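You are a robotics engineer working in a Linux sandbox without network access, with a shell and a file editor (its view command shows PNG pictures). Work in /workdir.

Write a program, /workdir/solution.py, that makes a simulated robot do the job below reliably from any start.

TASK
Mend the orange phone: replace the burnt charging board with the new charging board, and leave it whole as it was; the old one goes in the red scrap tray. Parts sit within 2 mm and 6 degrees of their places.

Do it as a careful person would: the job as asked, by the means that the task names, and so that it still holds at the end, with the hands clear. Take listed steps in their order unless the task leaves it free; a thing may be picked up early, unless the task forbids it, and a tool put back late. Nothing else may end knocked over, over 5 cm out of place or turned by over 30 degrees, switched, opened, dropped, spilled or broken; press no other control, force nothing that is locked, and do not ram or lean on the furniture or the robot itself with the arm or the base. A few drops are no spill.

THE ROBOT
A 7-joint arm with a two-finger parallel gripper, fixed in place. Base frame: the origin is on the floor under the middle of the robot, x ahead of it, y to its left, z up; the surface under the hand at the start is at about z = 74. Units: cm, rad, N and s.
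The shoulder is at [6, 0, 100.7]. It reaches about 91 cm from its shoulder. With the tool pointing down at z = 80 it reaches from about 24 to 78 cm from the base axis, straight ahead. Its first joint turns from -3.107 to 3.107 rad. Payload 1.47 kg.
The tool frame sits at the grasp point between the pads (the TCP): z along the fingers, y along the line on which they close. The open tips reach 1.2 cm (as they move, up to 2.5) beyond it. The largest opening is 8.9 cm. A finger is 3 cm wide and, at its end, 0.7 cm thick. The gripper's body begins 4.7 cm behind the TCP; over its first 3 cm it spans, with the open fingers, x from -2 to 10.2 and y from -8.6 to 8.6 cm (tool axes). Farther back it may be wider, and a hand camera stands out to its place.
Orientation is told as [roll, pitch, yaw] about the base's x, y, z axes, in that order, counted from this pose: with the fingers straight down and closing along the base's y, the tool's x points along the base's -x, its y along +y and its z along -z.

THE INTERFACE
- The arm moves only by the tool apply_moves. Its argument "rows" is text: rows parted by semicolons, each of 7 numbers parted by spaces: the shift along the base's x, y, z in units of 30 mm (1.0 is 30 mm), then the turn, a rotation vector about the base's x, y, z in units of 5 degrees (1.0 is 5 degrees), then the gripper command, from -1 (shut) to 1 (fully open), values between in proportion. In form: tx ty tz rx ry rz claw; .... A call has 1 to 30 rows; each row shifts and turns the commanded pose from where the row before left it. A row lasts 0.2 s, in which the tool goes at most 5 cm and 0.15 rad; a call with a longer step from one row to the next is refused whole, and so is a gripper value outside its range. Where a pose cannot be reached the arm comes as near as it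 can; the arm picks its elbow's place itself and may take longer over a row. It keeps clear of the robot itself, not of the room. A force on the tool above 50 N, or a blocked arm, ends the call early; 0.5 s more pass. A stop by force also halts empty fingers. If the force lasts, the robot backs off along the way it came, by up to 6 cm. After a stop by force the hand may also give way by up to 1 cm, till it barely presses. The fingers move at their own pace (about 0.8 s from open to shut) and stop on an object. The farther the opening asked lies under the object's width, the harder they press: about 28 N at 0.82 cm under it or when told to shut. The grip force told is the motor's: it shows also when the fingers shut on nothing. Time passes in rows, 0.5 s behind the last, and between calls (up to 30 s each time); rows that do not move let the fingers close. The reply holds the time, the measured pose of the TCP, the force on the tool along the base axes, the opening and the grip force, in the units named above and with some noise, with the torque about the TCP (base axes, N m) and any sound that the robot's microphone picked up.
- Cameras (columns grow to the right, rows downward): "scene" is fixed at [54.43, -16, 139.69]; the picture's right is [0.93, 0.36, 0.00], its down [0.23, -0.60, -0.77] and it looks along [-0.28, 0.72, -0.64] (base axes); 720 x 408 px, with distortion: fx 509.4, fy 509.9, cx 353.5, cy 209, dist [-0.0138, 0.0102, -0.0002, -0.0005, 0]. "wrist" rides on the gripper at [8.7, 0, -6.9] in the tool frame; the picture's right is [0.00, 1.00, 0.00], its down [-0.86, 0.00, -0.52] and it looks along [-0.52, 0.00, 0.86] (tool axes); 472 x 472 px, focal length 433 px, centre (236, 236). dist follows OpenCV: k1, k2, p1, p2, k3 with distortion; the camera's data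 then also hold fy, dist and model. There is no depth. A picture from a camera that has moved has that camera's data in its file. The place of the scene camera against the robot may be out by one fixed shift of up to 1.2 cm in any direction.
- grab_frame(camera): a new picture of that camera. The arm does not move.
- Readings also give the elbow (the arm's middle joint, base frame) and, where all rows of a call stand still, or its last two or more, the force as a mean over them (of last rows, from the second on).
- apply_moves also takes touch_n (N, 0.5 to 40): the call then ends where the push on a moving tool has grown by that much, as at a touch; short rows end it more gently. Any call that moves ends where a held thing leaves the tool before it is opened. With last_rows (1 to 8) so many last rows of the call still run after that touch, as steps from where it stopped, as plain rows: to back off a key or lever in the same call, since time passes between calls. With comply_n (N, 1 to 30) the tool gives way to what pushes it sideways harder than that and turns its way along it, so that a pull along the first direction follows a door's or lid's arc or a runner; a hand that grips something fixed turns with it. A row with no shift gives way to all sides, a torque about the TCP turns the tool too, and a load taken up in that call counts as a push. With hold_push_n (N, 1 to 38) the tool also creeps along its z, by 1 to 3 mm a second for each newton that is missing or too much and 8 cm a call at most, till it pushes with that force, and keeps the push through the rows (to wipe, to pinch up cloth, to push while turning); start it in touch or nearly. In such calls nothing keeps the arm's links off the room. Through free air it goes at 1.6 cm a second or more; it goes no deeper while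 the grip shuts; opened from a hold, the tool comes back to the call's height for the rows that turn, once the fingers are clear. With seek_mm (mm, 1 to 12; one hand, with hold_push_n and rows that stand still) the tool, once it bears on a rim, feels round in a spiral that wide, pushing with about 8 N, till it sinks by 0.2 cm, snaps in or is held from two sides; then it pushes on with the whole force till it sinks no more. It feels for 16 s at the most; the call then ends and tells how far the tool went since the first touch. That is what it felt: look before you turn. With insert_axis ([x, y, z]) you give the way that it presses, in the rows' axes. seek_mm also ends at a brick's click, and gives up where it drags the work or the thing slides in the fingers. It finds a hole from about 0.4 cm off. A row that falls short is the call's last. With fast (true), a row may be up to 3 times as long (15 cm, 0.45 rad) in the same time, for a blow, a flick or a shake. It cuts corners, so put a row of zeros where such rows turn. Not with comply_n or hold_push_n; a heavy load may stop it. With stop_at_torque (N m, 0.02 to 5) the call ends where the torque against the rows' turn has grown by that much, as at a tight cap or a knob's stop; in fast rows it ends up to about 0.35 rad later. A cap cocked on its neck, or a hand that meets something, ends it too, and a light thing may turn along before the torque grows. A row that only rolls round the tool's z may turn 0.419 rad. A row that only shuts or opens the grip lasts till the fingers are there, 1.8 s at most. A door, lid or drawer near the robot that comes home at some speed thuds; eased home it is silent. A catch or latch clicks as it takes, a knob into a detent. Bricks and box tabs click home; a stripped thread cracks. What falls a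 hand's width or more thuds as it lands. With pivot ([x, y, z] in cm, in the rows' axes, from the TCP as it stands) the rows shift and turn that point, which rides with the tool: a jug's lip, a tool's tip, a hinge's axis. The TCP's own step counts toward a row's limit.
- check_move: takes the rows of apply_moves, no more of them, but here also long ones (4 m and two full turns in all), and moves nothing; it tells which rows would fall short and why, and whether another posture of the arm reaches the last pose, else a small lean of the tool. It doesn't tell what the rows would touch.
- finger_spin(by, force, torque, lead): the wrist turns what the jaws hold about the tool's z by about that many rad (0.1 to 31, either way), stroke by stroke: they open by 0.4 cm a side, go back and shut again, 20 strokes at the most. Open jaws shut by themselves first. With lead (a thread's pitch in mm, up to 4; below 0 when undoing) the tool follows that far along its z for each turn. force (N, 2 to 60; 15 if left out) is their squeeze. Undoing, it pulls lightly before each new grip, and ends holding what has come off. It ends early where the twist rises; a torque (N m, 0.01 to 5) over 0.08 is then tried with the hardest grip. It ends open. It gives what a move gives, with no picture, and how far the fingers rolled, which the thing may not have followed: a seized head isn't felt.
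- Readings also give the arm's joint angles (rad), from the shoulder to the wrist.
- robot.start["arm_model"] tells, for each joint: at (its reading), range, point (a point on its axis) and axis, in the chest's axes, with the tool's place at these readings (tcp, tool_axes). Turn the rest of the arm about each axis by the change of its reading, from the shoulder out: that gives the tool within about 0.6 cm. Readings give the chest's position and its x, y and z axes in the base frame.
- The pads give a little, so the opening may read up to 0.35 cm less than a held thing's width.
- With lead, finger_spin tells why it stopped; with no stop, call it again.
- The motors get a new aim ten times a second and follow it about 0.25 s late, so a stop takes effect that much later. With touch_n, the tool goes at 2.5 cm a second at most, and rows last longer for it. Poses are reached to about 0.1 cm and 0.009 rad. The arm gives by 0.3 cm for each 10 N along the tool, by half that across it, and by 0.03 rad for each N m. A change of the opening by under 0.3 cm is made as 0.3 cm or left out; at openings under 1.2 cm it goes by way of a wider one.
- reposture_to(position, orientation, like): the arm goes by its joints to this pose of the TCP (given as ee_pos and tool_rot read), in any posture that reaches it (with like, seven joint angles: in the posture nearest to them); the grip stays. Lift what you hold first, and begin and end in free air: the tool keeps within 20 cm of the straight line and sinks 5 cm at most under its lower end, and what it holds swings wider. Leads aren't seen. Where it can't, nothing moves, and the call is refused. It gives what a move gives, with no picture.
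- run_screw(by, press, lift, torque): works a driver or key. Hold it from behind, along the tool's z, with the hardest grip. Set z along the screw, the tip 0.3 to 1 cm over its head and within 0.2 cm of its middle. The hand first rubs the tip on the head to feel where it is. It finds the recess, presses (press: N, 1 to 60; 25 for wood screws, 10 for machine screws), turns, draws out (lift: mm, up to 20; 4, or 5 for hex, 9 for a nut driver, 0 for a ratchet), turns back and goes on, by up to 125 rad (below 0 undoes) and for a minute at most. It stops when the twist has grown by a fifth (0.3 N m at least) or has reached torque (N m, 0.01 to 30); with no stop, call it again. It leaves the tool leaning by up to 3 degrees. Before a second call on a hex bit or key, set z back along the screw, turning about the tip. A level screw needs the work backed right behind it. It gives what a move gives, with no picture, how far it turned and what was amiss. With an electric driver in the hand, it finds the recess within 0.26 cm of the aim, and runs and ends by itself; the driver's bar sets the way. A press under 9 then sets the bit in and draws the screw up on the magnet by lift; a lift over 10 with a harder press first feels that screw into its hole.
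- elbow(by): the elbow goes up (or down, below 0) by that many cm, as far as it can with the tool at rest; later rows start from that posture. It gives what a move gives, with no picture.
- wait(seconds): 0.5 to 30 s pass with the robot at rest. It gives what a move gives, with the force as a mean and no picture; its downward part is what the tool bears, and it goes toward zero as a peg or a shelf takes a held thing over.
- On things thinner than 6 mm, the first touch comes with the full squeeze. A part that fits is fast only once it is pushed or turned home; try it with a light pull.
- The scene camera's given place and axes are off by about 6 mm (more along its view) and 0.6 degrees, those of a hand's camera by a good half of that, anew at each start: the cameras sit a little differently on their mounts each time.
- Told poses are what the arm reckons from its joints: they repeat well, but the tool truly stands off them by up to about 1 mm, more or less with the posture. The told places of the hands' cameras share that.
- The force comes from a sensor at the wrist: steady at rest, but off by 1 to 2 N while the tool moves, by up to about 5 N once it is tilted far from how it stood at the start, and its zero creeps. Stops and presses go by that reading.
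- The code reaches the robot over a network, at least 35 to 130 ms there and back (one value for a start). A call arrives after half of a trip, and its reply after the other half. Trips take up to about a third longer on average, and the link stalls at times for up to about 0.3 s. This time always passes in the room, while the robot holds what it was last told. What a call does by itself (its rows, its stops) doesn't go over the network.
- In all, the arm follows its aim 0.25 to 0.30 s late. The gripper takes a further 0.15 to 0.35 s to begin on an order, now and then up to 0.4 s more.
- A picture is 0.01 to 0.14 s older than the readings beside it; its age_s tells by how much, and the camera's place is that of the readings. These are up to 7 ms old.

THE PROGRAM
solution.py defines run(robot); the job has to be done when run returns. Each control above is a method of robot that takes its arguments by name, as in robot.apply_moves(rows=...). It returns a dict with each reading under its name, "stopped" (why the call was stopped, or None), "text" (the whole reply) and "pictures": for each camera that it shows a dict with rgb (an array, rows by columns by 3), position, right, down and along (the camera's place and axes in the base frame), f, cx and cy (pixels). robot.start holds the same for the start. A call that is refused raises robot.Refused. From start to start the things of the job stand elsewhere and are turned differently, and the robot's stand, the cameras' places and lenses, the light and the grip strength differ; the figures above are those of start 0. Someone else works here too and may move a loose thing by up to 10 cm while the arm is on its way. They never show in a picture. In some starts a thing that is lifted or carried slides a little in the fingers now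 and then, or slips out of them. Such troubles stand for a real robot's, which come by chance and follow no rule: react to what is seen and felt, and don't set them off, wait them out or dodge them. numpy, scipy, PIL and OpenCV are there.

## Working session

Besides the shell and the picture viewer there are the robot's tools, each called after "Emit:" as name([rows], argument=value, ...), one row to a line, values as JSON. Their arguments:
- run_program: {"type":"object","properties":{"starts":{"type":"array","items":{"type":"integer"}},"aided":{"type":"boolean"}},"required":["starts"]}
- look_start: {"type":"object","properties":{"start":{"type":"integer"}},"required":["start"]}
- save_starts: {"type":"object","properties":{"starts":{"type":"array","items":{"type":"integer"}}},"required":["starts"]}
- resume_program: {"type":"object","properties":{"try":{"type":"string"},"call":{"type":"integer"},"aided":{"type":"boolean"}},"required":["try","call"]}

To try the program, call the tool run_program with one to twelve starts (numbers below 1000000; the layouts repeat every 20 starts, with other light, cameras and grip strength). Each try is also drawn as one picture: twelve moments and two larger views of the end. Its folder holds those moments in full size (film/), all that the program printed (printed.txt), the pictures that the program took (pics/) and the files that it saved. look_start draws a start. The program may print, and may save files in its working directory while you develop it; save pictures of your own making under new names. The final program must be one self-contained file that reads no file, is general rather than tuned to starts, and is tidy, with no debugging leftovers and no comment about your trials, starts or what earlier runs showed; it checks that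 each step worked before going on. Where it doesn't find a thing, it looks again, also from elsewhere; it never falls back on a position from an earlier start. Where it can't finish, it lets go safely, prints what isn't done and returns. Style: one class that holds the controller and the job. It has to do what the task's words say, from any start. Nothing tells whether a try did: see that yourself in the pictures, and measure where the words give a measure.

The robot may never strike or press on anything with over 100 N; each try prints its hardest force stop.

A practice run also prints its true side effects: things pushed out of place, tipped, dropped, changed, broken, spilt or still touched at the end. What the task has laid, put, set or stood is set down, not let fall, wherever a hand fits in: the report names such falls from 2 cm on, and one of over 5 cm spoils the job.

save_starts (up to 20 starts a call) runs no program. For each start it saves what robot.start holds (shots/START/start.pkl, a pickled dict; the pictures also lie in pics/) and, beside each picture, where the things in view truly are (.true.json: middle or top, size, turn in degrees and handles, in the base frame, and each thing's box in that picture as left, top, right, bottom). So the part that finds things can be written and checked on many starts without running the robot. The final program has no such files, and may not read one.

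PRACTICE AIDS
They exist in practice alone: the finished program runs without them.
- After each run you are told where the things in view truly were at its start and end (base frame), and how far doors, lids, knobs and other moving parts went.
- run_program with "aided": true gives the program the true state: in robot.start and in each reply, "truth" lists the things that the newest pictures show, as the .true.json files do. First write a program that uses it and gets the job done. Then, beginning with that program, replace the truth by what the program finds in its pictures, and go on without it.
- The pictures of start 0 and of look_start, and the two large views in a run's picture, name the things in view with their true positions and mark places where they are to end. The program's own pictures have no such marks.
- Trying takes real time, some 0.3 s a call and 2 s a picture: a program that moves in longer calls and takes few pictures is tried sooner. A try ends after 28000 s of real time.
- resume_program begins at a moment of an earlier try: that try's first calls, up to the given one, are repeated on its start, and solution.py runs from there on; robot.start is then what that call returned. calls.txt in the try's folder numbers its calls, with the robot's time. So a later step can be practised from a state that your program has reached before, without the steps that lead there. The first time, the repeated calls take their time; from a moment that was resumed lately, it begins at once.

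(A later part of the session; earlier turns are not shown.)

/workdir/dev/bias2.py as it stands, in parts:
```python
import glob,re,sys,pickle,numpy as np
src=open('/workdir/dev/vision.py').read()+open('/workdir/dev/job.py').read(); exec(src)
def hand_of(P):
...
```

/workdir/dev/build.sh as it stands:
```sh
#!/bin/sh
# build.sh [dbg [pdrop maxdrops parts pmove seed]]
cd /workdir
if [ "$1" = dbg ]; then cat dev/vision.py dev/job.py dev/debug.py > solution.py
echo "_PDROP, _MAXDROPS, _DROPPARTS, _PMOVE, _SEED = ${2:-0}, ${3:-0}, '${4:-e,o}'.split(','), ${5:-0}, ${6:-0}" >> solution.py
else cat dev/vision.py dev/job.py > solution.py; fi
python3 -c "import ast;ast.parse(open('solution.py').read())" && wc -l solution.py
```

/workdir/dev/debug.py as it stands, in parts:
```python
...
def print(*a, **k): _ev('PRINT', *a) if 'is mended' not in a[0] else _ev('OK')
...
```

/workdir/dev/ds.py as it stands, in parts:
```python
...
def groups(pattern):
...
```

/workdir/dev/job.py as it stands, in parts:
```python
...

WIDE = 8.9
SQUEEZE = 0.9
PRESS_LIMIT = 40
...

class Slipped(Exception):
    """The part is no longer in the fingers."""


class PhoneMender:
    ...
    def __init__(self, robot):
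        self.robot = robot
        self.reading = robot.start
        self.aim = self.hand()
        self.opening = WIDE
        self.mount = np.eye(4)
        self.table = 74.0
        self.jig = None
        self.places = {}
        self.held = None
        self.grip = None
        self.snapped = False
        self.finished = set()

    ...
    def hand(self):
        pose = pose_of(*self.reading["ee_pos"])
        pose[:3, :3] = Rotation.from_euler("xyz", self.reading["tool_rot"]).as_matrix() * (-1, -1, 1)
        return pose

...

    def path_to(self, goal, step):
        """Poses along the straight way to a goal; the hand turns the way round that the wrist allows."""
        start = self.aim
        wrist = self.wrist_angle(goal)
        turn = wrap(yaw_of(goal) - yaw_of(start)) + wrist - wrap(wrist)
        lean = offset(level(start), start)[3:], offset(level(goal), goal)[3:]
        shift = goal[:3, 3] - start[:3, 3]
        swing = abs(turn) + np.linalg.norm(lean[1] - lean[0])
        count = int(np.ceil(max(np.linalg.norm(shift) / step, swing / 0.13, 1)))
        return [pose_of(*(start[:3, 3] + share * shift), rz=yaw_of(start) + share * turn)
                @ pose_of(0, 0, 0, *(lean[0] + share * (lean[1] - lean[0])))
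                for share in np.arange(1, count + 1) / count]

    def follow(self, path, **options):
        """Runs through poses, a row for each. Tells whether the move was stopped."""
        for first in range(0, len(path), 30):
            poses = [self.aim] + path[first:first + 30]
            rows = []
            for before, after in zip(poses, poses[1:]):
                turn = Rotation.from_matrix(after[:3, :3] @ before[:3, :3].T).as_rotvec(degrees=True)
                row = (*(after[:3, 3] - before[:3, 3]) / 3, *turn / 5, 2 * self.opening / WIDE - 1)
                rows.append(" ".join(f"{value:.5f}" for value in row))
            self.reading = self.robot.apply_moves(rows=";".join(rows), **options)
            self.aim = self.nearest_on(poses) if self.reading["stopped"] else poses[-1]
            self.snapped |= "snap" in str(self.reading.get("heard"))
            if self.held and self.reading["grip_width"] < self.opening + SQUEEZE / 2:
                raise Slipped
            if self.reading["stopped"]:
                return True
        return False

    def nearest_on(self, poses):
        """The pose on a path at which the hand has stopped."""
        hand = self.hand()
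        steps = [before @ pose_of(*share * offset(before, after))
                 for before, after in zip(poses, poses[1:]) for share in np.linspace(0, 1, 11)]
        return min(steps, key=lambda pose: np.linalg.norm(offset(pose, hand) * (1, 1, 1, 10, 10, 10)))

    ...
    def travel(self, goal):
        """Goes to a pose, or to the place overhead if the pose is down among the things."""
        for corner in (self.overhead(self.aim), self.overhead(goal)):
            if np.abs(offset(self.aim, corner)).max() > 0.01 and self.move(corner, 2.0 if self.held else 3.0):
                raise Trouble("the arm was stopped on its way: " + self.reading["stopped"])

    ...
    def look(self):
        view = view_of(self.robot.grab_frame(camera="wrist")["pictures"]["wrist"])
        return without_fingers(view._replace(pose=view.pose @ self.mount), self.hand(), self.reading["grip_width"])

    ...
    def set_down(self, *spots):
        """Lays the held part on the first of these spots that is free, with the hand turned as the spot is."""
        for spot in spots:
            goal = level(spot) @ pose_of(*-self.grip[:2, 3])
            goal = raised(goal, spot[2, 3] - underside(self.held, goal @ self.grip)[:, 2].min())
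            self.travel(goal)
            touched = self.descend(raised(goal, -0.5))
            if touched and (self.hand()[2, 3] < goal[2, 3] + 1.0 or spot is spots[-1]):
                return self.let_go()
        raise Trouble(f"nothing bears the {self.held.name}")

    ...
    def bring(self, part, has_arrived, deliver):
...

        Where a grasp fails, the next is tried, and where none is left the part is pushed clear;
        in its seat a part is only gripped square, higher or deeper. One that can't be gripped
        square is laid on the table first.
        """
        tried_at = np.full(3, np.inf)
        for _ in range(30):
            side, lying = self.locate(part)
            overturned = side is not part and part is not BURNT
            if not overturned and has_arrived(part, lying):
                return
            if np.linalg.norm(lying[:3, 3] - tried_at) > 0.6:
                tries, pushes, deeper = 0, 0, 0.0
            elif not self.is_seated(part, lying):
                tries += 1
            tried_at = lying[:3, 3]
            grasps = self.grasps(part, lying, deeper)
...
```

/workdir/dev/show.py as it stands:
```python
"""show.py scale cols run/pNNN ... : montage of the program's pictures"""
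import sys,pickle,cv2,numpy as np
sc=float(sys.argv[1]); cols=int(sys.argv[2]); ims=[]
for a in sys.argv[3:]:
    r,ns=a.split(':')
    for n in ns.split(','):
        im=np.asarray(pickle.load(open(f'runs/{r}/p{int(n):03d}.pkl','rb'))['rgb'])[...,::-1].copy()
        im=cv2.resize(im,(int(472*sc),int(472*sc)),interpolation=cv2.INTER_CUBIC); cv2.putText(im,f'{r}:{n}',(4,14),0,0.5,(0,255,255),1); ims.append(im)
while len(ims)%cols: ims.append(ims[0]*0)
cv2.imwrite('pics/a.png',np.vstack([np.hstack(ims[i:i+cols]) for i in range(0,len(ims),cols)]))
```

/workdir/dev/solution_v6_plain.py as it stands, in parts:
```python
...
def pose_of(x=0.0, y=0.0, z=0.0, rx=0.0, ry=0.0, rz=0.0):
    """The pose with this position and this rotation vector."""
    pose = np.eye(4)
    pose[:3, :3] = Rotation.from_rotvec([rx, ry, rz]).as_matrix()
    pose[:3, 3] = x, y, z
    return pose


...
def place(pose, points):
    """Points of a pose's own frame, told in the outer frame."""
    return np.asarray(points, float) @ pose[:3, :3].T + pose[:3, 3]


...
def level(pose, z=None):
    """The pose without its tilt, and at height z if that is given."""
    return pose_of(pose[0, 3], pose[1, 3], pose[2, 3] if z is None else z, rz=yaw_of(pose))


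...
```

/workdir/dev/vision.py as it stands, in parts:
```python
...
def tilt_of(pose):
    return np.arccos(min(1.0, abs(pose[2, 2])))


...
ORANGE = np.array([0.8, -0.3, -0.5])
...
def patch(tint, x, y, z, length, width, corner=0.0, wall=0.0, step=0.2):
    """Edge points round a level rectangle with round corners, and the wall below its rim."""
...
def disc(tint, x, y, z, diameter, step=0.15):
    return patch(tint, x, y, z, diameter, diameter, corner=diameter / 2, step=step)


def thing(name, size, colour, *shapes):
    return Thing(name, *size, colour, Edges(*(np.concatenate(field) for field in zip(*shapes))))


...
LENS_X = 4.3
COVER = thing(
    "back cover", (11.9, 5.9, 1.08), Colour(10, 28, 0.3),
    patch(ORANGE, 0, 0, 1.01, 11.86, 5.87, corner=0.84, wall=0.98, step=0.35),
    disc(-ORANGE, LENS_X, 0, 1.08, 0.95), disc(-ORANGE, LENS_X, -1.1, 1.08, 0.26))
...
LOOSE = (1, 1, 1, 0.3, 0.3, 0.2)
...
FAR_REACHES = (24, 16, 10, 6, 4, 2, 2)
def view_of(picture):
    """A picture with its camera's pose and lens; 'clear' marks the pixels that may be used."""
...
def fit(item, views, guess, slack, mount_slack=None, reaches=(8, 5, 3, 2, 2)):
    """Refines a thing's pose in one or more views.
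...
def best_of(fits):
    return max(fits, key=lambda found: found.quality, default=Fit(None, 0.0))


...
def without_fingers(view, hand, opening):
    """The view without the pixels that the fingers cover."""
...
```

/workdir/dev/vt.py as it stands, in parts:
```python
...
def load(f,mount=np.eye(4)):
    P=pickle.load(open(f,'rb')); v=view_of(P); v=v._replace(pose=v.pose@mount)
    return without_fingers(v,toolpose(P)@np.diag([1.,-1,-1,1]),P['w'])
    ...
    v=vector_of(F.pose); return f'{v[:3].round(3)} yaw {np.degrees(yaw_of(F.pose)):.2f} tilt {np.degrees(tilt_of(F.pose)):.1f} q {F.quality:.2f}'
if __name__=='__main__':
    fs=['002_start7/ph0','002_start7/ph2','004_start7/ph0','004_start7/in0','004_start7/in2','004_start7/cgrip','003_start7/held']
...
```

```bash
cd /workdir && awk '/^(17[0-9]|18[0-9]|19[0-9]|2[0-8][0-9]) t|EVENT [12][0-9][0-9] (GRASP|PUSH)/' runs/041_start313/log.txt | sed 's/<work_through//; s/<locate//g' | cut -c1-170 | sed -n 6,100p
```

```text
176 t272 descend<straddle<straddle [24.21, 46.4, 78.01] tip 75.51 F [0.7, 0.3, 0.2] w 2.52 ff 0.1 q7 -1.7  
177 t274 descend<straddle<straddle [24.22, 46.34, 77.86] tip 75.36 F [0.8, 0.2, 1.0] w 2.52 ff 0.0 q7 -1.7  TOUCH
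EVENT 177 GRASP burnt charging board turn 90 shift 0.0 lean 10 BLOCKED
178 t274 set_fingers<withdraw [24.22, 46.34, 77.86] tip 75.36 F [0.8, 0.1, 1.0] w 2.52 ff 0.0 q7 -1.7  
179 t276 withdraw [24.19, 46.53, 82.44] tip 79.94 F [0.7, 0.0, 0.0] w 2.52 ff 0.1 q7 -1.7  
180 t278 travel<measure [24.18, 46.48, 83.01] tip 81.78 F [0.9, -0.2, 0.1] w 8.84 ff 0.1 q7 -1.7  
181 t283 travel<measure [24.16, 45.82, 82.56] tip 81.33 F [0.4, -0.2, 0.2] w 8.84 ff 0.0 q7 0.7  
183 t285 travel<measure [24.17, 45.84, 82.56] tip 81.33 F [0.2, -0.2, 0.3] w 8.84 ff 0.1 q7 -0.3  
185 t287 travel<measure<is_in_tray [14.64, 65.44, 84.22] tip 82.99 F [0.3, 0.1, 0.2] w 8.84 ff 0.1 q7 -0.3  
187 t290 travel<measure<is_in_tray [14.59, 65.44, 84.14] tip 82.91 F [0.1, 0.1, 0.4] w 8.84 ff 0.1 q7 0.6  
189 t292 travel<free_spot [23.55, 50.19, 101.15] tip 99.92 F [0.6, -0.1, 0.5] w 8.84 ff 0.0 q7 0.5  
191 t294 travel<straddle<straddle [23.6, 45.84, 82.8] tip 80.59 F [0.6, -0.7, -0.2] w 5.37 ff 0.0 q7 -0.1  
192 t298 descend<straddle<straddle [23.65, 45.85, 78.78] tip 76.57 F [0.7, -0.4, 0.1] w 5.37 ff 0.0 q7 -0.0  
193 t300 descend<straddle<straddle [23.57, 45.83, 77.91] tip 75.70 F [0.4, -1.2, 2.2] w 5.37 ff 0.2 q7 -0.0  
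194 t302 descend<straddle<straddle [23.55, 45.86, 77.91] tip 75.70 F [0.5, -0.7, 2.3] w 5.37 ff 0.4 q7 -0.0  TOUCH
EVENT 194 GRASP burnt charging board turn 2 shift 0.0 lean 11 BLOCKED
195 t303 set_fingers<withdraw [23.54, 45.86, 77.91] tip 75.70 F [0.4, -0.7, 2.1] w 5.37 ff 0.0 q7 -0.0  
196 t304 withdraw [23.44, 45.82, 82.9] tip 80.69 F [0.8, -0.5, -0.1] w 5.37 ff 0.0 q7 -0.1  
197 t306 travel<measure [23.45, 45.85, 83.22] tip 81.99 F [0.7, -0.5, 0.0] w 8.84 ff 0.1 q7 -0.1  
198 t308 travel<measure [24.21, 45.81, 82.69] tip 81.46 F [0.1, -0.6, 0.2] w 8.84 ff 0.1 q7 0.6  
200 t311 travel<measure [24.19, 45.78, 82.7] tip 81.47 F [0.3, -0.4, 0.4] w 8.84 ff 0.0 q7 -0.3  
202 t313 travel<measure<is_in_tray [14.63, 65.35, 84.27] tip 83.04 F [0.4, -0.5, 0.4] w 8.84 ff 0.0 q7 -0.3  
204 t315 travel<measure<is_in_tray [14.58, 65.33, 84.27] tip 83.04 F [-0.3, 0.0, 0.1] w 8.84 ff 0.1 q7 0.6  
206 t318 travel<free_spot [23.51, 50.14, 101.24] tip 100.01 F [0.0, -0.6, 0.3] w 8.84 ff 0.1 q7 0.4  
208 t320 travel<straddle<straddle [23.63, 44.86, 82.97] tip 80.76 F [0.6, -0.7, -0.2] w 5.37 ff 0.0 q7 -0.1  
209 t324 descend<straddle<straddle [23.59, 44.77, 79.01] tip 76.80 F [0.6, -0.6, -0.3] w 5.37 ff 0.0 q7 -0.1  
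210 t326 descend<straddle<straddle [23.56, 44.83, 78.28] tip 76.07 F [0.5, -0.5, 0.2] w 5.37 ff 0.1 q7 -0.1  TOUCH
EVENT 210 GRASP burnt charging board turn 2 shift 1.0 lean 11 BLOCKED
211 t327 set_fingers<withdraw [23.56, 44.84, 78.28] tip 76.07 F [0.4, -0.5, -0.1] w 5.37 ff 0.4 q7 -0.1  
212 t329 withdraw [23.44, 44.77, 82.82] tip 80.61 F [0.5, -0.4, -0.1] w 5.37 ff 0.1 q7 -0.1  
213 t330 travel<measure [23.43, 44.81, 83.09] tip 81.86 F [0.6, -0.3, -0.4] w 8.84 ff 0.1 q7 -0.1  
214 t333 travel<measure [24.2, 45.81, 82.49] tip 81.26 F [0.3, 0.3, 0.6] w 8.84 ff 0.1 q7 0.6  
216 t335 travel<measure [24.16, 45.79, 82.54] tip 81.31 F [0.1, 0.5, 0.3] w 8.84 ff 0.0 q7 -0.4  
218 t338 travel<measure<is_in_tray [14.66, 65.32, 84.0] tip 82.77 F [0.3, 0.2, 0.2] w 8.84 ff 0.1 q7 -1.4  
220 t340 travel<measure<is_in_tray [14.67, 65.31, 84.04] tip 82.81 F [0.3, 0.2, 0.1] w 8.84 ff 0.1 q7 -2.3  
222 t346 travel<free_spot [23.39, 50.05, 101.01] tip 99.78 F [0.2, -0.1, -0.3] w 8.84 ff 0.0 q7 0.5  
224 t348 travel<straddle<straddle [23.58, 46.77, 82.78] tip 80.57 F [0.4, -0.7, 0.1] w 5.37 ff 0.1 q7 -0.1  
225 t352 descend<straddle<straddle [23.54, 46.77, 78.34] tip 76.13 F [0.6, -0.6, 0.2] w 5.37 ff 0.0 q7 -0.0  
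226 t354 descend<straddle<straddle [23.51, 46.81, 77.91] tip 75.70 F [0.6, -0.7, 1.0] w 5.37 ff 0.0 q7 -0.0  TOUCH
EVENT 226 GRASP burnt charging board turn 2 shift -1.0 lean 11 BLOCKED
227 t355 set_fingers<withdraw [23.51, 46.81, 77.91] tip 75.70 F [0.4, -0.7, 0.7] w 5.37 ff 0.5 q7 -0.0  
228 t357 withdraw [23.31, 46.75, 82.79] tip 80.58 F [0.5, -0.5, 0.0] w 5.37 ff 0.0 q7 -0.1  
229 t358 travel<measure [23.33, 46.76, 83.07] tip 81.84 F [0.6, -0.7, -0.1] w 8.84 ff 0.1 q7 -0.1  
230 t362 travel<measure [24.06, 45.74, 82.38] tip 81.15 F [0.3, -0.2, 0.3] w 8.84 ff 0.0 q7 0.6  
232 t365 travel<measure [24.1, 45.8, 82.49] tip 81.26 F [0.0, -0.2, 0.4] w 8.84 ff 0.1 q7 -0.3  
234 t368 travel<measure<is_in_tray [14.61, 65.41, 84.04] tip 82.81 F [-0.3, 0.2, 0.7] w 8.84 ff 0.1 q7 -1.4  
236 t370 travel<measure<is_in_tray [14.59, 65.48, 83.99] tip 82.76 F [0.0, -0.3, 0.2] w 8.84 ff 0.0 q7 -2.3  
238 t376 travel<free_spot [23.32, 50.17, 101.07] tip 99.84 F [-0.1, -0.1, 0.3] w 8.84 ff 0.1 q7 0.5  
240 t380 travel<straddle<straddle [25.73, 46.42, 82.43] tip 79.93 F [0.5, 0.0, 0.3] w 2.52 ff 0.1 q7 -1.8  
241 t383 descend<straddle<straddle [25.72, 46.37, 79.28] tip 76.78 F [0.6, 0.1, -0.1] w 2.52 ff 0.0 q7 -1.8  
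242 t386 descend<straddle<straddle [25.7, 46.42, 78.44] tip 75.94 F [0.0, 0.3, 0.0] w 2.52 ff 0.2 q7 -1.8  
246 t390 descend<straddle<straddle [25.81, 46.37, 77.96] tip 75.46 F [-1.4, 1.7, -1.5] w 2.52 ff 0.0 q7 -1.8  TOUCH
EVENT 246 GRASP burnt charging board turn 90 shift 1.7 lean 9 BLOCKED
247 t391 set_fingers<withdraw [25.81, 46.33, 77.97] tip 75.47 F [-1.3, 2.4, -1.8] w 2.52 ff 0.1 q7 -1.8  
248 t393 withdraw [25.97, 46.47, 82.57] tip 80.07 F [0.4, 0.3, -0.2] w 2.52 ff 0.1 q7 -1.8  
249 t394 travel<measure [25.99, 46.47, 83.04] tip 81.81 F [0.3, 0.0, 0.0] w 8.84 ff 0.1 q7 -1.8  
250 t399 travel<measure [24.23, 45.8, 82.63] tip 81.40 F [0.1, 0.1, 0.4] w 8.84 ff 0.0 q7 0.6  
252 t402 travel<measure [24.18, 45.79, 82.59] tip 81.36 F [-0.3, -0.2, 0.5] w 8.84 ff 0.2 q7 -0.3  
254 t404 travel<measure<is_in_tray [14.63, 65.52, 84.12] tip 82.89 F [0.4, 0.0, 0.6] w 8.84 ff 0.0 q7 -1.4  
256 t407 travel<measure<is_in_tray [14.55, 65.52, 84.14] tip 82.91 F [0.1, -0.5, 0.5] w 8.84 ff 0.0 q7 -2.3  
258 t413 travel<free_spot [23.34, 50.21, 101.09] tip 99.86 F [-0.4, -0.1, 0.2] w 8.84 ff 0.1 q7 0.5  
260 t417 travel<straddle<straddle [22.32, 46.43, 82.52] tip 80.02 F [0.4, 0.1, 0.1] w 2.52 ff 0.1 q7 -1.7  
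261 t420 descend<straddle<straddle [22.36, 46.39, 78.6] tip 76.10 F [0.4, 0.2, 0.4] w 2.52 ff 0.1 q7 -1.7  
262 t423 descend<straddle<straddle [22.37, 46.48, 77.86] tip 75.36 F [0.5, -0.4, 2.6] w 2.52 ff 0.0 q7 -1.7  
263 t425 descend<straddle<straddle [22.36, 46.56, 77.88] tip 75.38 F [0.8, -0.1, 2.3] w 2.52 ff 0.0 q7 -1.7  TOUCH
EVENT 263 GRASP burnt charging board turn 90 shift -1.7 lean 10 BLOCKED
264 t425 set_fingers<withdraw [22.36, 46.51, 77.87] tip 75.37 F [0.7, 0.7, 2.4] w 2.55 ff 0.3 q7 -1.7  
265 t427 withdraw [22.35, 46.61, 82.61] tip 80.11 F [0.7, -0.2, -0.3] w 2.52 ff 0.1 q7 -1.7  
266 t429 travel<measure [22.36, 46.62, 83.14] tip 81.91 F [0.6, -0.2, 0.0] w 8.84 ff 0.0 q7 -1.7  
267 t434 travel<measure [24.11, 45.96, 82.66] tip 81.45 F [-0.3, 0.1, 0.3] w 8.88 ff 0.1 q7 0.6  
269 t436 travel<measure [24.09, 45.92, 82.68] tip 81.45 F [-0.1, 0.0, 0.6] w 8.84 ff 0.1 q7 -0.3  
271 t439 travel<measure<is_in_tray [10.35, 71.76, 84.14] tip 82.91 F [-0.2, 0.0, -0.2] w 8.84 ff 0.1 q7 -1.4  
273 t442 travel<measure<is_in_tray [10.39, 71.79, 84.22] tip 82.99 F [0.1, 0.0, 0.4] w 8.84 ff 0.1 q7 -2.5  
275 t445 travel<measure<is_in_tray [10.39, 71.78, 84.28] tip 83.07 F [0.0, -0.1, 0.3] w 8.88 ff 0.0 q7 -0.8  
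277 t449 travel<sightings<is_in_tray [11.36, 71.23, 88.19] tip 86.96 F [-0.1, 0.2, 0.2] w 8.84 ff 0.1 q7 0.8  
279 t451 travel<measure<is_in_tray [13.72, 65.91, 81.3] tip 80.09 F [0.2, 0.2, 0.4] w 8.88 ff 0.0 q7 1.5  
281 t453 travel<measure<is_in_tray [13.8, 65.83, 81.21] tip 80.00 F [-0.2, 0.2, 0.5] w 8.88 ff 0.0 q7 2.4  
EVENT 282 PUSH burnt charging board 0
283 t456 travel<push_clear<push_clear [28.15, 46.22, 79.26] tip 76.76 F [0.0, -0.2, 0.0] w 1.29 ff 0.0 q7 2.4  
284 t457 descend<push_clear<push_clear [28.16, 46.26, 79.24] tip 76.74 F [0.1, -0.2, 0.7] w 1.29 ff 0.2 q7 2.4  TOUCH
285 t460 push_clear<push_clear [27.47, 46.75, 79.37] tip 76.87 F [0.1, -0.3, 0.3] w 1.29 ff 0.1 q7 1.3  
286 t463 push_clear<push_clear [23.51, 46.87, 79.42] tip 76.92 F [0.1, -0.2, 0.3] w 1.29 ff 0.1 q7 1.4  
287 t464 set_fingers<withdraw<push_clear<push_clear [23.54, 46.86, 79.41] tip 76.91 F [0.1, -0.1, 0.0] w 1.29 ff 0.1 q7 1.4  
288 t465 withdraw<push_clear<push_clear [23.54, 46.9, 82.09] tip 79.59 F [-0.2, 0.0, 0.1] w 1.29 ff 0.2 q7 1.4  
289 t467 travel<measure [23.53, 46.89, 82.09] tip 80.88 F [-0.2, 0.1, 0.1] w 8.88 ff 0.0 q7 1.4  
```

```bash
cd /workdir && cat > solution.py <<'E'
def run(robot):
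    for k, v in robot.start.items():
        if k not in ('pictures', 'truth', 'arm_model'): print(k, v)
    o = robot.apply_moves(rows="0 0 0 0 0 0 1")
    print(o['text'])
    o = robot.apply_moves(rows="0 -1 0 0 0 0 1; 0 -1 0 0 0 0 1")
    print(o['text'])
E
awk '/^27[0-9] /' runs/041_start313/log.txt | cut -c1-200
```

```text
270 PIC measure<locate<locate<work_through
271 t439 travel<measure<locate<locate<is_in_tray [10.35, 71.76, 84.14] tip 82.91 F [-0.2, 0.0, -0.2] w 8.84 ff 0.1 q7 -1.4  
272 PIC measure<locate<locate<is_in_tray<work_through
273 t442 travel<measure<locate<locate<is_in_tray [10.39, 71.79, 84.22] tip 82.99 F [0.1, 0.0, 0.4] w 8.84 ff 0.1 q7 -2.5  
274 PIC measure<locate<locate<is_in_tray<work_through
275 t445 travel<measure<locate<locate<is_in_tray [10.39, 71.78, 84.28] tip 83.07 F [0.0, -0.1, 0.3] w 8.88 ff 0.0 q7 -0.8  
276 PIC measure<locate<locate<is_in_tray<work_through
277 t449 travel<sightings<locate<locate<is_in_tray [11.36, 71.23, 88.19] tip 86.96 F [-0.1, 0.2, 0.2] w 8.84 ff 0.1 q7 0.8  
278 PIC sightings<locate<locate<is_in_tray<work_through
279 t451 travel<measure<locate<locate<is_in_tray [13.72, 65.91, 81.3] tip 80.09 F [0.2, 0.2, 0.4] w 8.88 ff 0.0 q7 1.5  
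```

Emit:
resume_program(try="041_start313", call=277)

```text
start 313: the program ran to its end; ended at 451 s after 2 calls; force stops 0; side effects: none; picture: runs/042_start313/film.png
truly, at the start (base frame, cm): new charging board middle [34.0, 33.0, 75.3], turned 69.0 degrees; orange back cover middle [30.4, 43.1, 77.1], turned -45.0 degrees; mend scrap top [14.5, 65.4, 74.4], turned -42.0 degrees; ribbed parts rest middle [39.7, 30.8, 74.5], turned -21.0 degrees
truly, at the end (base frame, cm): new charging board middle [34.0, 33.0, 75.3], turned 69.0 degrees; loudspeaker middle [22.8, 37.0, 74.2], turned -50.0 degrees; white battery middle [11.8, 40.5, 74.6], turned -45.0 degrees; inner frame middle [12.4, 41.1, 74.5], turned -45.0 degrees; orange back cover middle [21.5, 50.7, 74.5], turned -45.0 degrees; burnt charging board middle [24.1, 45.9, 74.7], turned 1.0 degrees; mend scrap top [14.5, 65.4, 74.4], turned -42.0 degrees; red scrap tray middle [14.5, 65.4, 75.2], turned -42.0 degrees; phone leaflet middle [48.9, 60.0, 87.3], turned -45.0 degrees
stopped None
text clock: 448.7
ee_pos: [11.37, 71.21, 88.19]
tool_rot: [-0.003, 0.002, -2.463]
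contact_force: [-0.1, 0.2, 0.2]
moment: [-0.03, -0.01, 0.02]
grip_width: 8.84
finger_force: 0.0
joint angles: [1.51, 1.213, -0.08, 0.387, 0.077, 1.539, 0.801]
elbow: [8.21, 29.2, 106.11]
out of reach, approached as far as the arm can: row 13 (row 13: the arm is stretched; short by 0.2 cm and 0.07 rad)
joints allow a turn about the tool's z of: [2.269, -3.84]
chest position: [-0.0, -0.0, 100.69]
chest axes: [[1.0, 0.0, 0.0], [0.0, 1.0, 0.0], [0.0, 0.0, 1.0]]
clock 448.7
ee_pos [11.37, 71.21, 88.19]
tool_rot [-0.003, 0.002, -2.463]
contact_force [-0.1, 0.2, 0.2]
moment [-0.03, -0.01, 0.02]
grip_width 8.84
finger_force 0.0
joint angles [1.51, 1.213, -0.08, 0.387, 0.077, 1.539, 0.801]
elbow [8.21, 29.2, 106.11]
out of reach, approached as far as the arm can row 13 (row 13: the arm is stretched; short by 0.2 cm and 0.07 rad)
joints allow a turn about the tool's z of [2.269, -3.84]
chest position [-0.0, -0.0, 100.69]
chest axes [[1.0, 0.0, 0.0], [0.0, 1.0, 0.0], [0.0, 0.0, 1.0]]
clock: 449.6
ee_pos: [11.36, 71.21, 88.21]
tool_rot: [-0.003, 0.002, -2.459]
contact_force: [-0.3, 0.0, 0.2]
mean force: [-0.19, 0.12, 0.25]
moment: [0.0, -0.04, 0.02]
grip_width: 8.84
finger_force: 0.0
joint angles: [1.511, 1.211, -0.08, 0.387, 0.077, 1.539, 0.799]
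elbow: [8.21, 29.2, 106.11]
joints allow a turn about the tool's z of: [2.269, -3.84]
chest position: [-0.0, -0.0, 100.69]
chest axes: [[1.0, 0.0, 0.0], [0.0, 1.0, 0.0], [0.0, 0.0, 1.0]]
clock: 450.8
ee_pos: [11.33, 65.22, 88.14]
tool_rot: [-0.003, 0.002, -2.459]
contact_force: [0.1, -0.7, 0.5]
moment: [0.1, 0.01, 0.02]
grip_width: 8.84
finger_force: 0.1
joint angles: [1.475, 0.719, 0.021, 1.26, -0.012, 1.159, 0.813]
elbow: [8.11, 23.2, 119.32]
joints allow a turn about the tool's z of: [2.443, -4.189]
chest position: [-0.0, -0.0, 100.69]
chest axes: [[1.0, 0.0, 0.0], [0.0, 1.0, 0.0], [0.0, 0.0, 1.0]]
```

```bash
cd /workdir && dev/build.sh >/dev/null; grep -h "MOVED" runs/*/log.txt | grep -v "INJECT" | awk '{print $4,$5,$6}' | sort | uniq -c; grep -h "MOVED red" runs/*/log.txt | head; python3 - <<'E'
import pickle,glob,json,numpy as np
fs=sorted(glob.glob('shots/*/start.pkl'),key=lambda f:int(f.split('/')[1]))
S=pickle.load(open(fs[0],'rb'))
print(S['arm_model'])
for f in fs[:40]:
    S=pickle.load(open(f,'rb')); m=S['arm_model']
    T={}
    for g in glob.glob(f.replace('start.pkl','pics/*.true.json')):
        J=json.load(open(g))
        for t in (J if isinstance(J,list) else J.get('things',[])):
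            if 'centre' in t: T[t['name']]=t['centre']
    js=m['joints'] if 'joints' in m else m
    print(f.split('/')[1], S['chest position'], js[0]['point'], js[1]['point'], {k[:9]:round(float(np.hypot(v[0]-6,v[1])),1) for k,v in T.items() if 'leaf' not in k and 'inner' not in k})
E
```

```text
     11 burnt charging board
      1 inner frame ([25.1,
      1 inner frame ([31.2,
      1 inner frame ([32.1,
      1 inner frame ([34.1,
      1 loudspeaker ([16.1, 36.2,
      1 loudspeaker ([19.9, 32.4,
      1 loudspeaker ([25.2, 29.5,
      1 loudspeaker ([26.0, 38.7,
      1 loudspeaker ([29.0, 34.7,
      1 loudspeaker ([30.0, 35.8,
      1 loudspeaker ([32.5, 24.0,
      1 loudspeaker ([40.2, 4.0,
      9 new charging board
     81 orange back cover
      1 phone leaflet ([49.5,
      1 phone leaflet ([49.8,
      1 phone leaflet ([50.3,
      1 phone leaflet ([51.0,
      1 phone leaflet ([51.9,
      1 phone leaflet ([52.2,
      1 phone leaflet ([52.9,
      1 phone leaflet ([54.7,
      5 red scrap tray
      1 ribbed parts rest
EVENT 97 MOVED red scrap tray ([18.0, 61.9, 75.2], -42.0, 0) -> ([17.5, 63.3, 75.2], -43.0, 0)
EVENT 100 MOVED red scrap tray ([17.5, 63.3, 75.2], -43.0, 0) -> ([17.0, 63.5, 75.2], -43.0, 0)
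EVENT 106 MOVED red scrap tray ([17.0, 63.5, 75.2], -43.0, 0) -> ([15.5, 66.0, 75.2], -43.0, 0)
EVENT 119 MOVED red scrap tray ([15.5, 65.9, 75.2], -43.0, 0) -> ([14.4, 68.0, 75.2], -43.0, 0)
EVENT 128 MOVED red scrap tray ([14.4, 67.8, 75.2], -44.0, 0) -> ([13.4, 69.9, 75.2], -45.0, 0)
{'at': [0.93288, -0.16476, 0.00576, 2.12407, 0.00122, 1.18211, -2.20365], 'range': [[-3.05433, 3.05433], [-2.02458, 2.05949], [-3.05433, 3.05433], [-0.05236, 3.15905], [-3.05433, 3.05433], [-1.65806, 3.10669], [-3.05433, 3.05433]], 'point': [[6.0, 0.0, 0.0], [6.0, 0.0, 0.0], [3.14, -3.86, 28.9], [6.2, 0.32, 29.76], [26.67, 28.25, 23.96], [26.67, 28.25, 23.96], [31.16, 34.38, 14.26]], 'axis': [[0.0, 0.0, 1.0], [-0.8033, 0.5956, 0.0], [-0.0977, -0.1317, 0.9865], [-0.8067, 0.591, -0.0009], [0.5472, 0.7463, -0.3788], [-0.8064, 0.5914, 0.0002], [-0.0001, 0.0002, -1.0]], 'slides': [False, False, False, False, False, False, False], 'tcp': [31.16, 34.39, -0.72], 'tool_axes': [[-1.0, 0.0, 0.0001], [0.0, 1.0, 0.0002], [-0.0001, 0.0002, -1.0]]}Traceback (most recent call last):
  File "<stdin>", line 13, in <module>
KeyError: 0
```

```bash
cd /workdir && grep -H "MOVED red\|MOVED phone leaflet" runs/*/log.txt | cut -c1-150; python3 - <<'E'
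import pickle,glob,json,numpy as np
fs=sorted(glob.glob('shots/*/start.pkl'),key=lambda f:int(f.split('/')[1]))
for f in fs[:24]:
    S=pickle.load(open(f,'rb')); m=S['arm_model']
    T={}
    for g in glob.glob(f.replace('start.pkl','pics/*.true.json')):
        J=json.load(open(g))
        if not isinstance(J,list): J=[v for v in J.values() if isinstance(v,list)][0]
        for t in J:
            if 'centre' in t: T[t['name']]=t['centre']
    print(f.split('/')[1], S['chest position'], m['point'][1], {k[:9]:round(float(np.hypot(v[0]-6,v[1])),1) for k,v in T.items() if 'leaf' not in k and 'inner' not in k})
E
python3 - <<'E'
import pickle,glob,numpy as np,re
# farthest TCP distance from the shoulder in every logged run
for f in sorted(glob.glob('/workdir/runs/0[34]*/log.txt')):
    best=(0,)
    for l in open(f):
        m=re.match(r'(\d+) t\d+ (\S+) \[([-\d.]+), ([-\d.]+), ([-\d.]+)\]',l)
        if m:
            x,y,z=map(float,m.groups()[2:]); r=np.hypot(np.hypot(x-6,y),z+24.7-100.7)
            best=max(best,(round(r,1),m.group(1),m.group(2)[:50],x,y,z))
    if best[0]>70: print(f.split('/')[-2],best)
E
```

```text
runs/019_start14/log.txt:EVENT 97 MOVED red scrap tray ([18.0, 61.9, 75.2], -42.0, 0) -> ([17.5, 63.3, 75.2], -43.0, 0)
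runs/019_start14/log.txt:EVENT 100 MOVED red scrap tray ([17.5, 63.3, 75.2], -43.0, 0) -> ([17.0, 63.5, 75.2], -43.0, 0)
runs/019_start14/log.txt:EVENT 106 MOVED red scrap tray ([17.0, 63.5, 75.2], -43.0, 0) -> ([15.5, 66.0, 75.2], -43.0, 0)
runs/019_start14/log.txt:EVENT 119 MOVED red scrap tray ([15.5, 65.9, 75.2], -43.0, 0) -> ([14.4, 68.0, 75.2], -43.0, 0)
runs/019_start14/log.txt:EVENT 128 MOVED red scrap tray ([14.4, 67.8, 75.2], -44.0, 0) -> ([13.4, 69.9, 75.2], -45.0, 0)
runs/028_start30/log.txt:EVENT 972 MOVED phone leaflet ([49.8, 57.1, 87.3], -44.0, 0) -> ([52.2, 62.1, 87.5], -45.0, 2)
runs/028_start30/log.txt:EVENT 974 MOVED phone leaflet ([52.2, 62.1, 87.5], -45.0, 2) -> ([51.9, 61.8, 87.3], -45.0, 0)
runs/028_start30/log.txt:EVENT 976 MOVED phone leaflet ([51.9, 61.8, 87.3], -45.0, 0) -> ([50.3, 64.8, 87.9], -45.0, 5)
runs/028_start30/log.txt:EVENT 978 MOVED phone leaflet ([50.3, 64.8, 87.9], -45.0, 5) -> ([49.5, 64.1, 87.3], -45.0, 0)
runs/028_start30/log.txt:EVENT 1580 MOVED phone leaflet ([49.5, 64.1, 87.3], -45.0, 0) -> ([51.0, 60.4, 87.3], -40.0, 0)
runs/028_start30/log.txt:EVENT 1582 MOVED phone leaflet ([51.0, 60.4, 87.3], -40.0, 0) -> ([54.7, 59.7, 87.5], -45.0, 2)
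runs/028_start30/log.txt:EVENT 1584 MOVED phone leaflet ([54.7, 59.7, 87.5], -45.0, 2) -> ([52.9, 62.2, 87.8], -45.0, 4)
runs/028_start30/log.txt:EVENT 1586 MOVED phone leaflet ([52.9, 62.2, 87.8], -45.0, 4) -> ([52.7, 60.9, 87.3], -45.0, 0)
0 [-0.02, -0.02, 100.7] [6.0, 0.0, 0.0] {'new charg': 56.3, 'orange ba': 52.9, 'red scrap': 64.8, 'ribbed pa': 57.4}
1 [-0.0, -0.03, 100.71] [6.0, 0.0, 0.0] {'new charg': 38.5, 'orange ba': 41.2, 'ribbed pa': 41.7}
2 [0.0, 0.0, 100.7] [6.0, 0.0, 0.0] {'new charg': 42.0, 'orange ba': 53.4, 'red scrap': 67.2}
3 [0.0, 0.01, 100.7] [6.0, 0.0, 0.0] {'new charg': 38.0, 'orange ba': 49.5, 'ribbed pa': 39.5}
4 [-0.0, -0.0, 100.7] [6.0, 0.0, 0.0] {'new charg': 36.8, 'orange ba': 48.4, 'ribbed pa': 36.1}
5 [0.01, 0.0, 100.7] [6.0, 0.0, 0.0] {'new charg': 46.1, 'orange ba': 47.8, 'ribbed pa': 47.9, 'red scrap': 58.0}
6 [-0.01, 0.01, 100.71] [6.0, 0.0, 0.0] {'new charg': 39.0, 'orange ba': 42.0, 'red scrap': 58.0}
7 [-0.02, -0.01, 100.69] [6.0, 0.0, 0.0] {'new charg': 37.4, 'orange ba': 43.3, 'ribbed pa': 41.3, 'red scrap': 61.2}
8 [-0.01, -0.0, 100.69] [6.0, 0.0, 0.0] {'new charg': 43.3, 'orange ba': 47.8, 'ribbed pa': 47.3, 'red scrap': 58.0}
9 [-0.02, -0.0, 100.7] [6.0, 0.0, 0.0] {'new charg': 54.5, 'orange ba': 54.4, 'ribbed pa': 56.8}
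10 [0.0, -0.0, 100.7] [6.0, 0.0, 0.0] {'new charg': 39.0, 'orange ba': 48.4, 'ribbed pa': 38.3}
11 [0.0, -0.01, 100.7] [6.0, 0.0, 0.0] {'new charg': 48.5, 'orange ba': 47.8, 'red scrap': 58.0}
12 [-0.01, -0.01, 100.71] [6.0, 0.0, 0.0] {'new charg': 36.1, 'orange ba': 41.2, 'red scrap': 55.1}
13 [0.0, -0.0, 100.71] [6.0, 0.0, 0.0] {'new charg': 43.3, 'orange ba': 49.5, 'ribbed pa': 45.7}
14 [-0.02, -0.0, 100.7] [6.0, 0.0, 0.0] {'new charg': 48.4, 'orange ba': 48.4, 'red scrap': 63.1, 'ribbed pa': 50.6}
15 [-0.0, -0.0, 100.7] [6.0, 0.0, 0.0] {'new charg': 46.1, 'orange ba': 47.9, 'red scrap': 60.4, 'ribbed pa': 50.9}
16 [0.01, -0.01, 100.72] [6.0, 0.0, 0.0] {'new charg': 33.8, 'orange ba': 41.2, 'ribbed pa': 35.9}
17 [-0.01, -0.01, 100.7] [6.0, 0.0, 0.0] {'new charg': 54.7, 'orange ba': 58.4, 'ribbed pa': 59.2}
18 [-0.01, -0.0, 100.69] [6.0, 0.0, 0.0] {'new charg': 36.3, 'orange ba': 48.4, 'red scrap': 63.1}
19 [0.01, 0.01, 100.69] [6.0, 0.0, 0.0] {'new charg': 37.8, 'orange ba': 51.2, 'ribbed pa': 39.8}
034_start209 (np.float64(70.4), '127', 'travel<measure<locate<locate<is_in_tray', 18.19, 68.83, 84.11)
034_start214 (np.float64(72.1), '159', 'travel<sightings<locate<locate<is_in_tray', 17.36, 69.63, 90.88)
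034_start217 (np.float64(71.9), '93', 'travel<measure<locate<locate<is_in_tray', 25.06, 68.86, 84.03)
036_start217 (np.float64(71.8), '317', 'travel<measure<locate<locate<is_in_tray', 25.06, 68.76, 84.11)
038_start500009 (np.float64(70.4), '93', 'travel<measure<locate<locate<is_in_tray', 18.05, 68.86, 83.96)
041_start313 (np.float64(72.5), '277', 'travel<sightings<locate<locate<is_in_tray', 11.36, 71.23, 88.19)
041_start317 (np.float64(72.2), '219', 'travel<measure<locate<locate<is_in_tray', 25.19, 69.1, 84.03)
041_start500009 (np.float64(70.4), '301', 'travel<measure<locate<locate<is_in_tray', 17.92, 68.9, 83.96)
```

```bash
cd /workdir && python3 - <<'E'
p='dev/job.py'; s=open(p).read()
s=s.replace('''WIDE = 8.9
''','''SHOULDER = np.array([6, 0, 100.7])
HAND_LENGTH = 24.7
REACH = 71
WIDE = 8.9
''')
s=s.replace('''class Slipped(Exception):''','''class OutOfReach(Trouble):
    """The arm has fallen short of a pose."""


class Slipped(Exception):''')
s=s.replace('''    def path_to(self, goal, step):''','''    def within_reach(self, pose):
        """The pose, leaned about the TCP as far as it takes to bring the wrist into the arm's reach."""
        arm = place(pose, (0, 0, HAND_LENGTH)) - SHOULDER
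        lean = max(0, np.linalg.norm(arm) - REACH) / HAND_LENGTH
        axis = np.cross(arm, (0, 0, 1)) / np.hypot(*arm[:2])
        return pose @ pose_of(0, 0, 0, *lean * axis @ pose[:3, :3])

    def path_to(self, goal, step):''')
old=s[s.index('''            self.aim = self.nearest_on(poses) if'''):s.index('''            if self.reading["stopped"]:
                return True''')]
new='''            self.aim = self.nearest_on(poses) if self.reading["stopped"] else poses[-1]
            self.snapped |= "snap" in str(self.reading.get("heard"))
            if "out of reach" in self.reading["text"]:
                self.aim = self.hand()
                raise OutOfReach("the arm can't reach that far")
            if self.held and self.reading["grip_width"] < self.opening + SQUEEZE / 2:
                raise Slipped
'''
s=s.replace(old,new)
s=s.replace('''        self.opening = WIDE
        self.travel(pose)
        return self.look()''','''        self.opening = WIDE
        with suppress(OutOfReach):
            self.travel(self.within_reach(pose))
        return self.look()''')
s=s.replace('''            goal = level(spot) @ pose_of(*-self.grip[:2, 3])
''','''            goal = self.within_reach(level(spot) @ pose_of(*-self.grip[:2, 3]))
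''')
open(p,'w').write(s)
E
dev/build.sh; python3 dev/show.py 0.68 4 041_start314:36,38,44,46,99,101,128,130 041_start319:44,46,60,62
```

```text
1045 solution.py
```

View /workdir/pics/a.png

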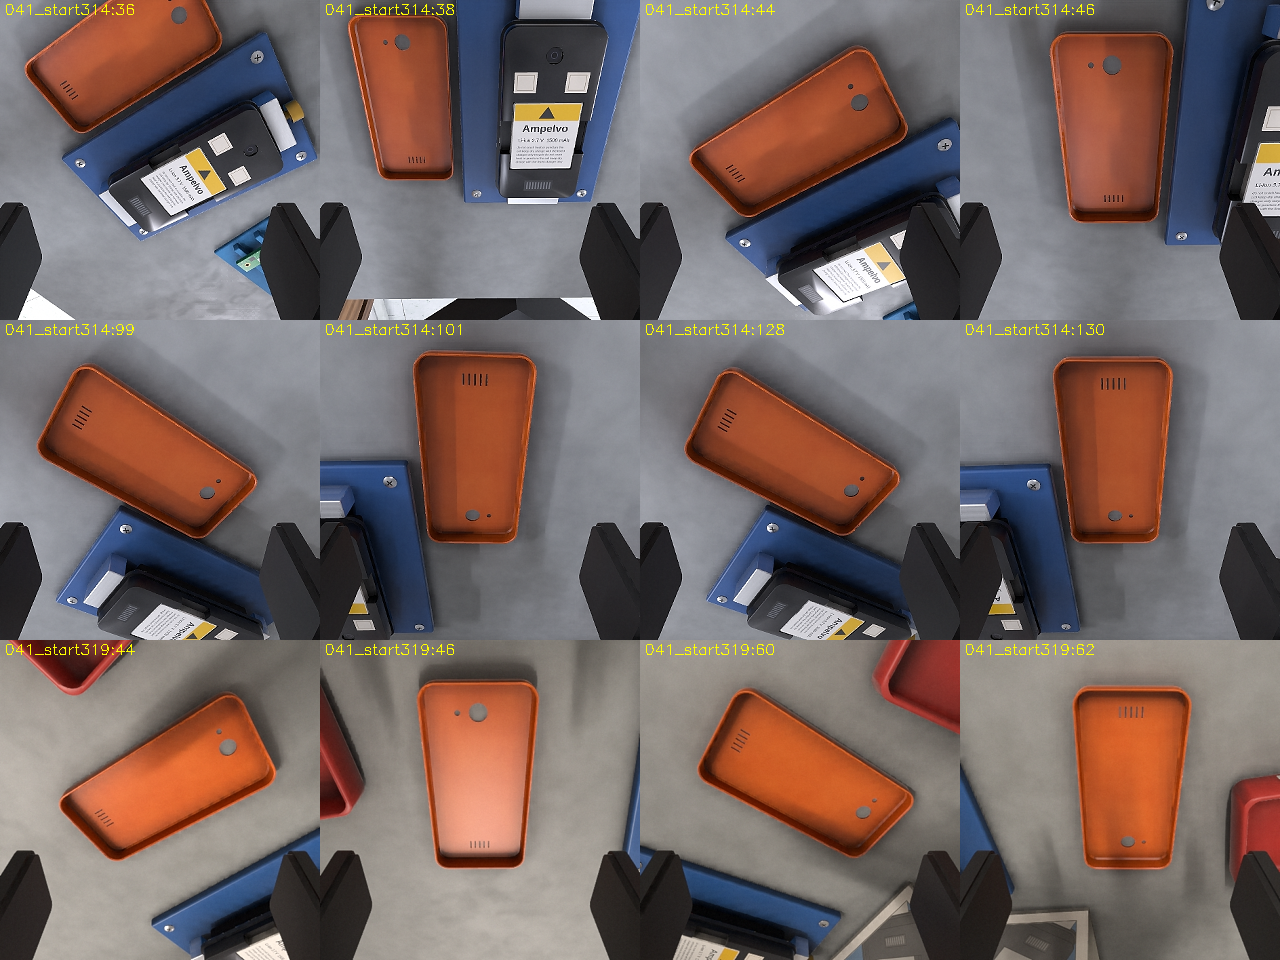

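```bash
cd /workdir && cat > dev/e30.py <<'E'
import sys,pickle,glob,os,numpy as np
from multiprocessing import Pool
exec(open('dev/vision.py').read()+open('dev/job.py').read())
COVER_BACK = thing("back cover", (11.9, 5.9, 1.08), COVER.colour,
    patch(ORANGE, 0, 0, 1.05, 11.86, 5.87, corner=0.84, wall=0.98, step=0.35),
    disc(-ORANGE, LENS_X, 0, 0.06, 0.95), disc(-ORANGE, LENS_X, 1.1, 0.06, 0.26))
def V(P):
    v=view_of(P); h=pose_of(*P['ee_pos']); h[:3,:3]=Rotation.from_euler('xyz',P['tool_rot']).as_matrix()*(-1,-1,1)
    return without_fingers(v._replace(pose=v.pose@P['mount']),h,P['w'])
def pairs(run):
    fs=sorted(glob.glob(f'runs/{run}/p*.pkl'),key=lambda f:int(os.path.basename(f)[1:-4])); out=[]; prev=None
    for f in fs[:140]:
        P=pickle.load(open(f,'rb'))
        if prev is not None and P['who'].startswith('measure<') and prev['who'].startswith('measure<') and np.linalg.norm(np.subtract(P['ee_pos'],prev['ee_pos']))<0.4:
            t=[t for t in P['truth'] or [] if 'cover' in t['name']]
            if t and np.hypot(*(np.subtract(t[0]['centre'],P['ee_pos'])[:2]))<1.2: out.append((f,prev,P,t[0]))
        prev=P
    return out
def work(run):
    R=[]
    for f,A,B,t in pairs(run)[:14]:
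        views=[V(A),V(B)]
        g=pose_of(*t['centre'],rz=np.radians(t['yaw']+90))@pose_of(0.3,-0.2,-0.4)
        q=[best_of(fit(s,views,g@pose_of(rz=y),LOOSE,reaches=FAR_REACHES[1:]) for y in (0,np.pi)) for s in (COVER,COVER_BACK)]
        R.append((f,t['tilt'],q[0].quality,q[1].quality,np.degrees(tilt_of(q[0].pose)),np.degrees(tilt_of(q[1].pose)),q[1].pose[2,3]-B['table']))
    return R
if __name__=='__main__':
    runs=[os.path.basename(r) for r in sorted(glob.glob('runs/041*')+glob.glob('runs/034*'))]
    with Pool(6) as p: R=sum(p.map(work,runs),[])
    for r in R:
        if r[1]>90 or r[3]>r[2]-0.08: print(r[0][5:],r[1],np.round(r[2:],2))
    d=np.array([r[3]-r[2] for r in R]); up=np.array([r[1]>90 for r in R])
    print('overturned',up.sum(),d[up].min().round(2),d[up].max().round(2),'upright',(~up).sum(),d[~up].min().round(2),d[~up].max().round(2))
E
OMP_NUM_THREADS=1 python3 dev/e30.py
```

```text
041_start314/p046.pkl 180 [0.69 0.94 7.81 0.28 0.08]
041_start314/p060.pkl 180 [0.8  1.   0.2  0.21 0.1 ]
041_start314/p075.pkl 180 [0.8  1.   0.26 0.23 0.11]
041_start314/p090.pkl 180 [0.78 0.98 0.4  0.29 0.08]
041_start314/p101.pkl 180 [0.79 0.99 0.25 0.29 0.13]
041_start314/p116.pkl 180 [0.78 0.99 0.35 0.32 0.09]
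041_start314/p130.pkl 180 [0.79 0.99 0.14 0.22 0.12]
041_start314/p467.pkl 180 [0.79 1.   0.24 0.21 0.09]
041_start314/p483.pkl 180 [0.78 0.98 0.52 0.41 0.1 ]
041_start314/p499.pkl 180 [0.68 0.99 8.43 0.16 0.13]
041_start314/p514.pkl 180 [0.67 0.96 7.87 0.29 0.1 ]
041_start314/p532.pkl 180 [0.67 0.98 8.77 0.45 0.1 ]
041_start314/p548.pkl 180 [0.67 0.94 6.57 0.5  0.1 ]
041_start319/p046.pkl 180 [0.67 0.88 8.19 0.47 0.11]
041_start319/p062.pkl 180 [0.67 0.88 1.03 0.5  0.13]
041_start319/p079.pkl 180 [0.67 0.88 7.22 0.53 0.12]
041_start319/p081.pkl 180 [0.73 0.93 0.65 0.57 0.11]
041_start319/p099.pkl 180 [0.69 0.87 6.71 0.57 0.11]
041_start319/p114.pkl 180 [0.7  0.92 0.55 0.44 0.14]
041_start319/p131.pkl 180 [0.68 0.88 0.72 0.58 0.13]
041_start319/p147.pkl 180 [0.67 0.88 6.58 0.67 0.13]
041_start319/p162.pkl 180 [0.71 0.92 0.7  0.66 0.13]
041_start319/p177.pkl 180 [0.71 0.91 0.68 0.62 0.1 ]
041_start319/p456.pkl 180 [0.71 0.91 0.62 0.56 0.12]
041_start319/p463.pkl 180 [0.7  0.9  0.53 0.51 0.11]
041_start319/p465.pkl 180 [0.71 0.91 0.61 0.6  0.11]
overturned 26 0.18 0.31 upright 119 -0.34 -0.1
```

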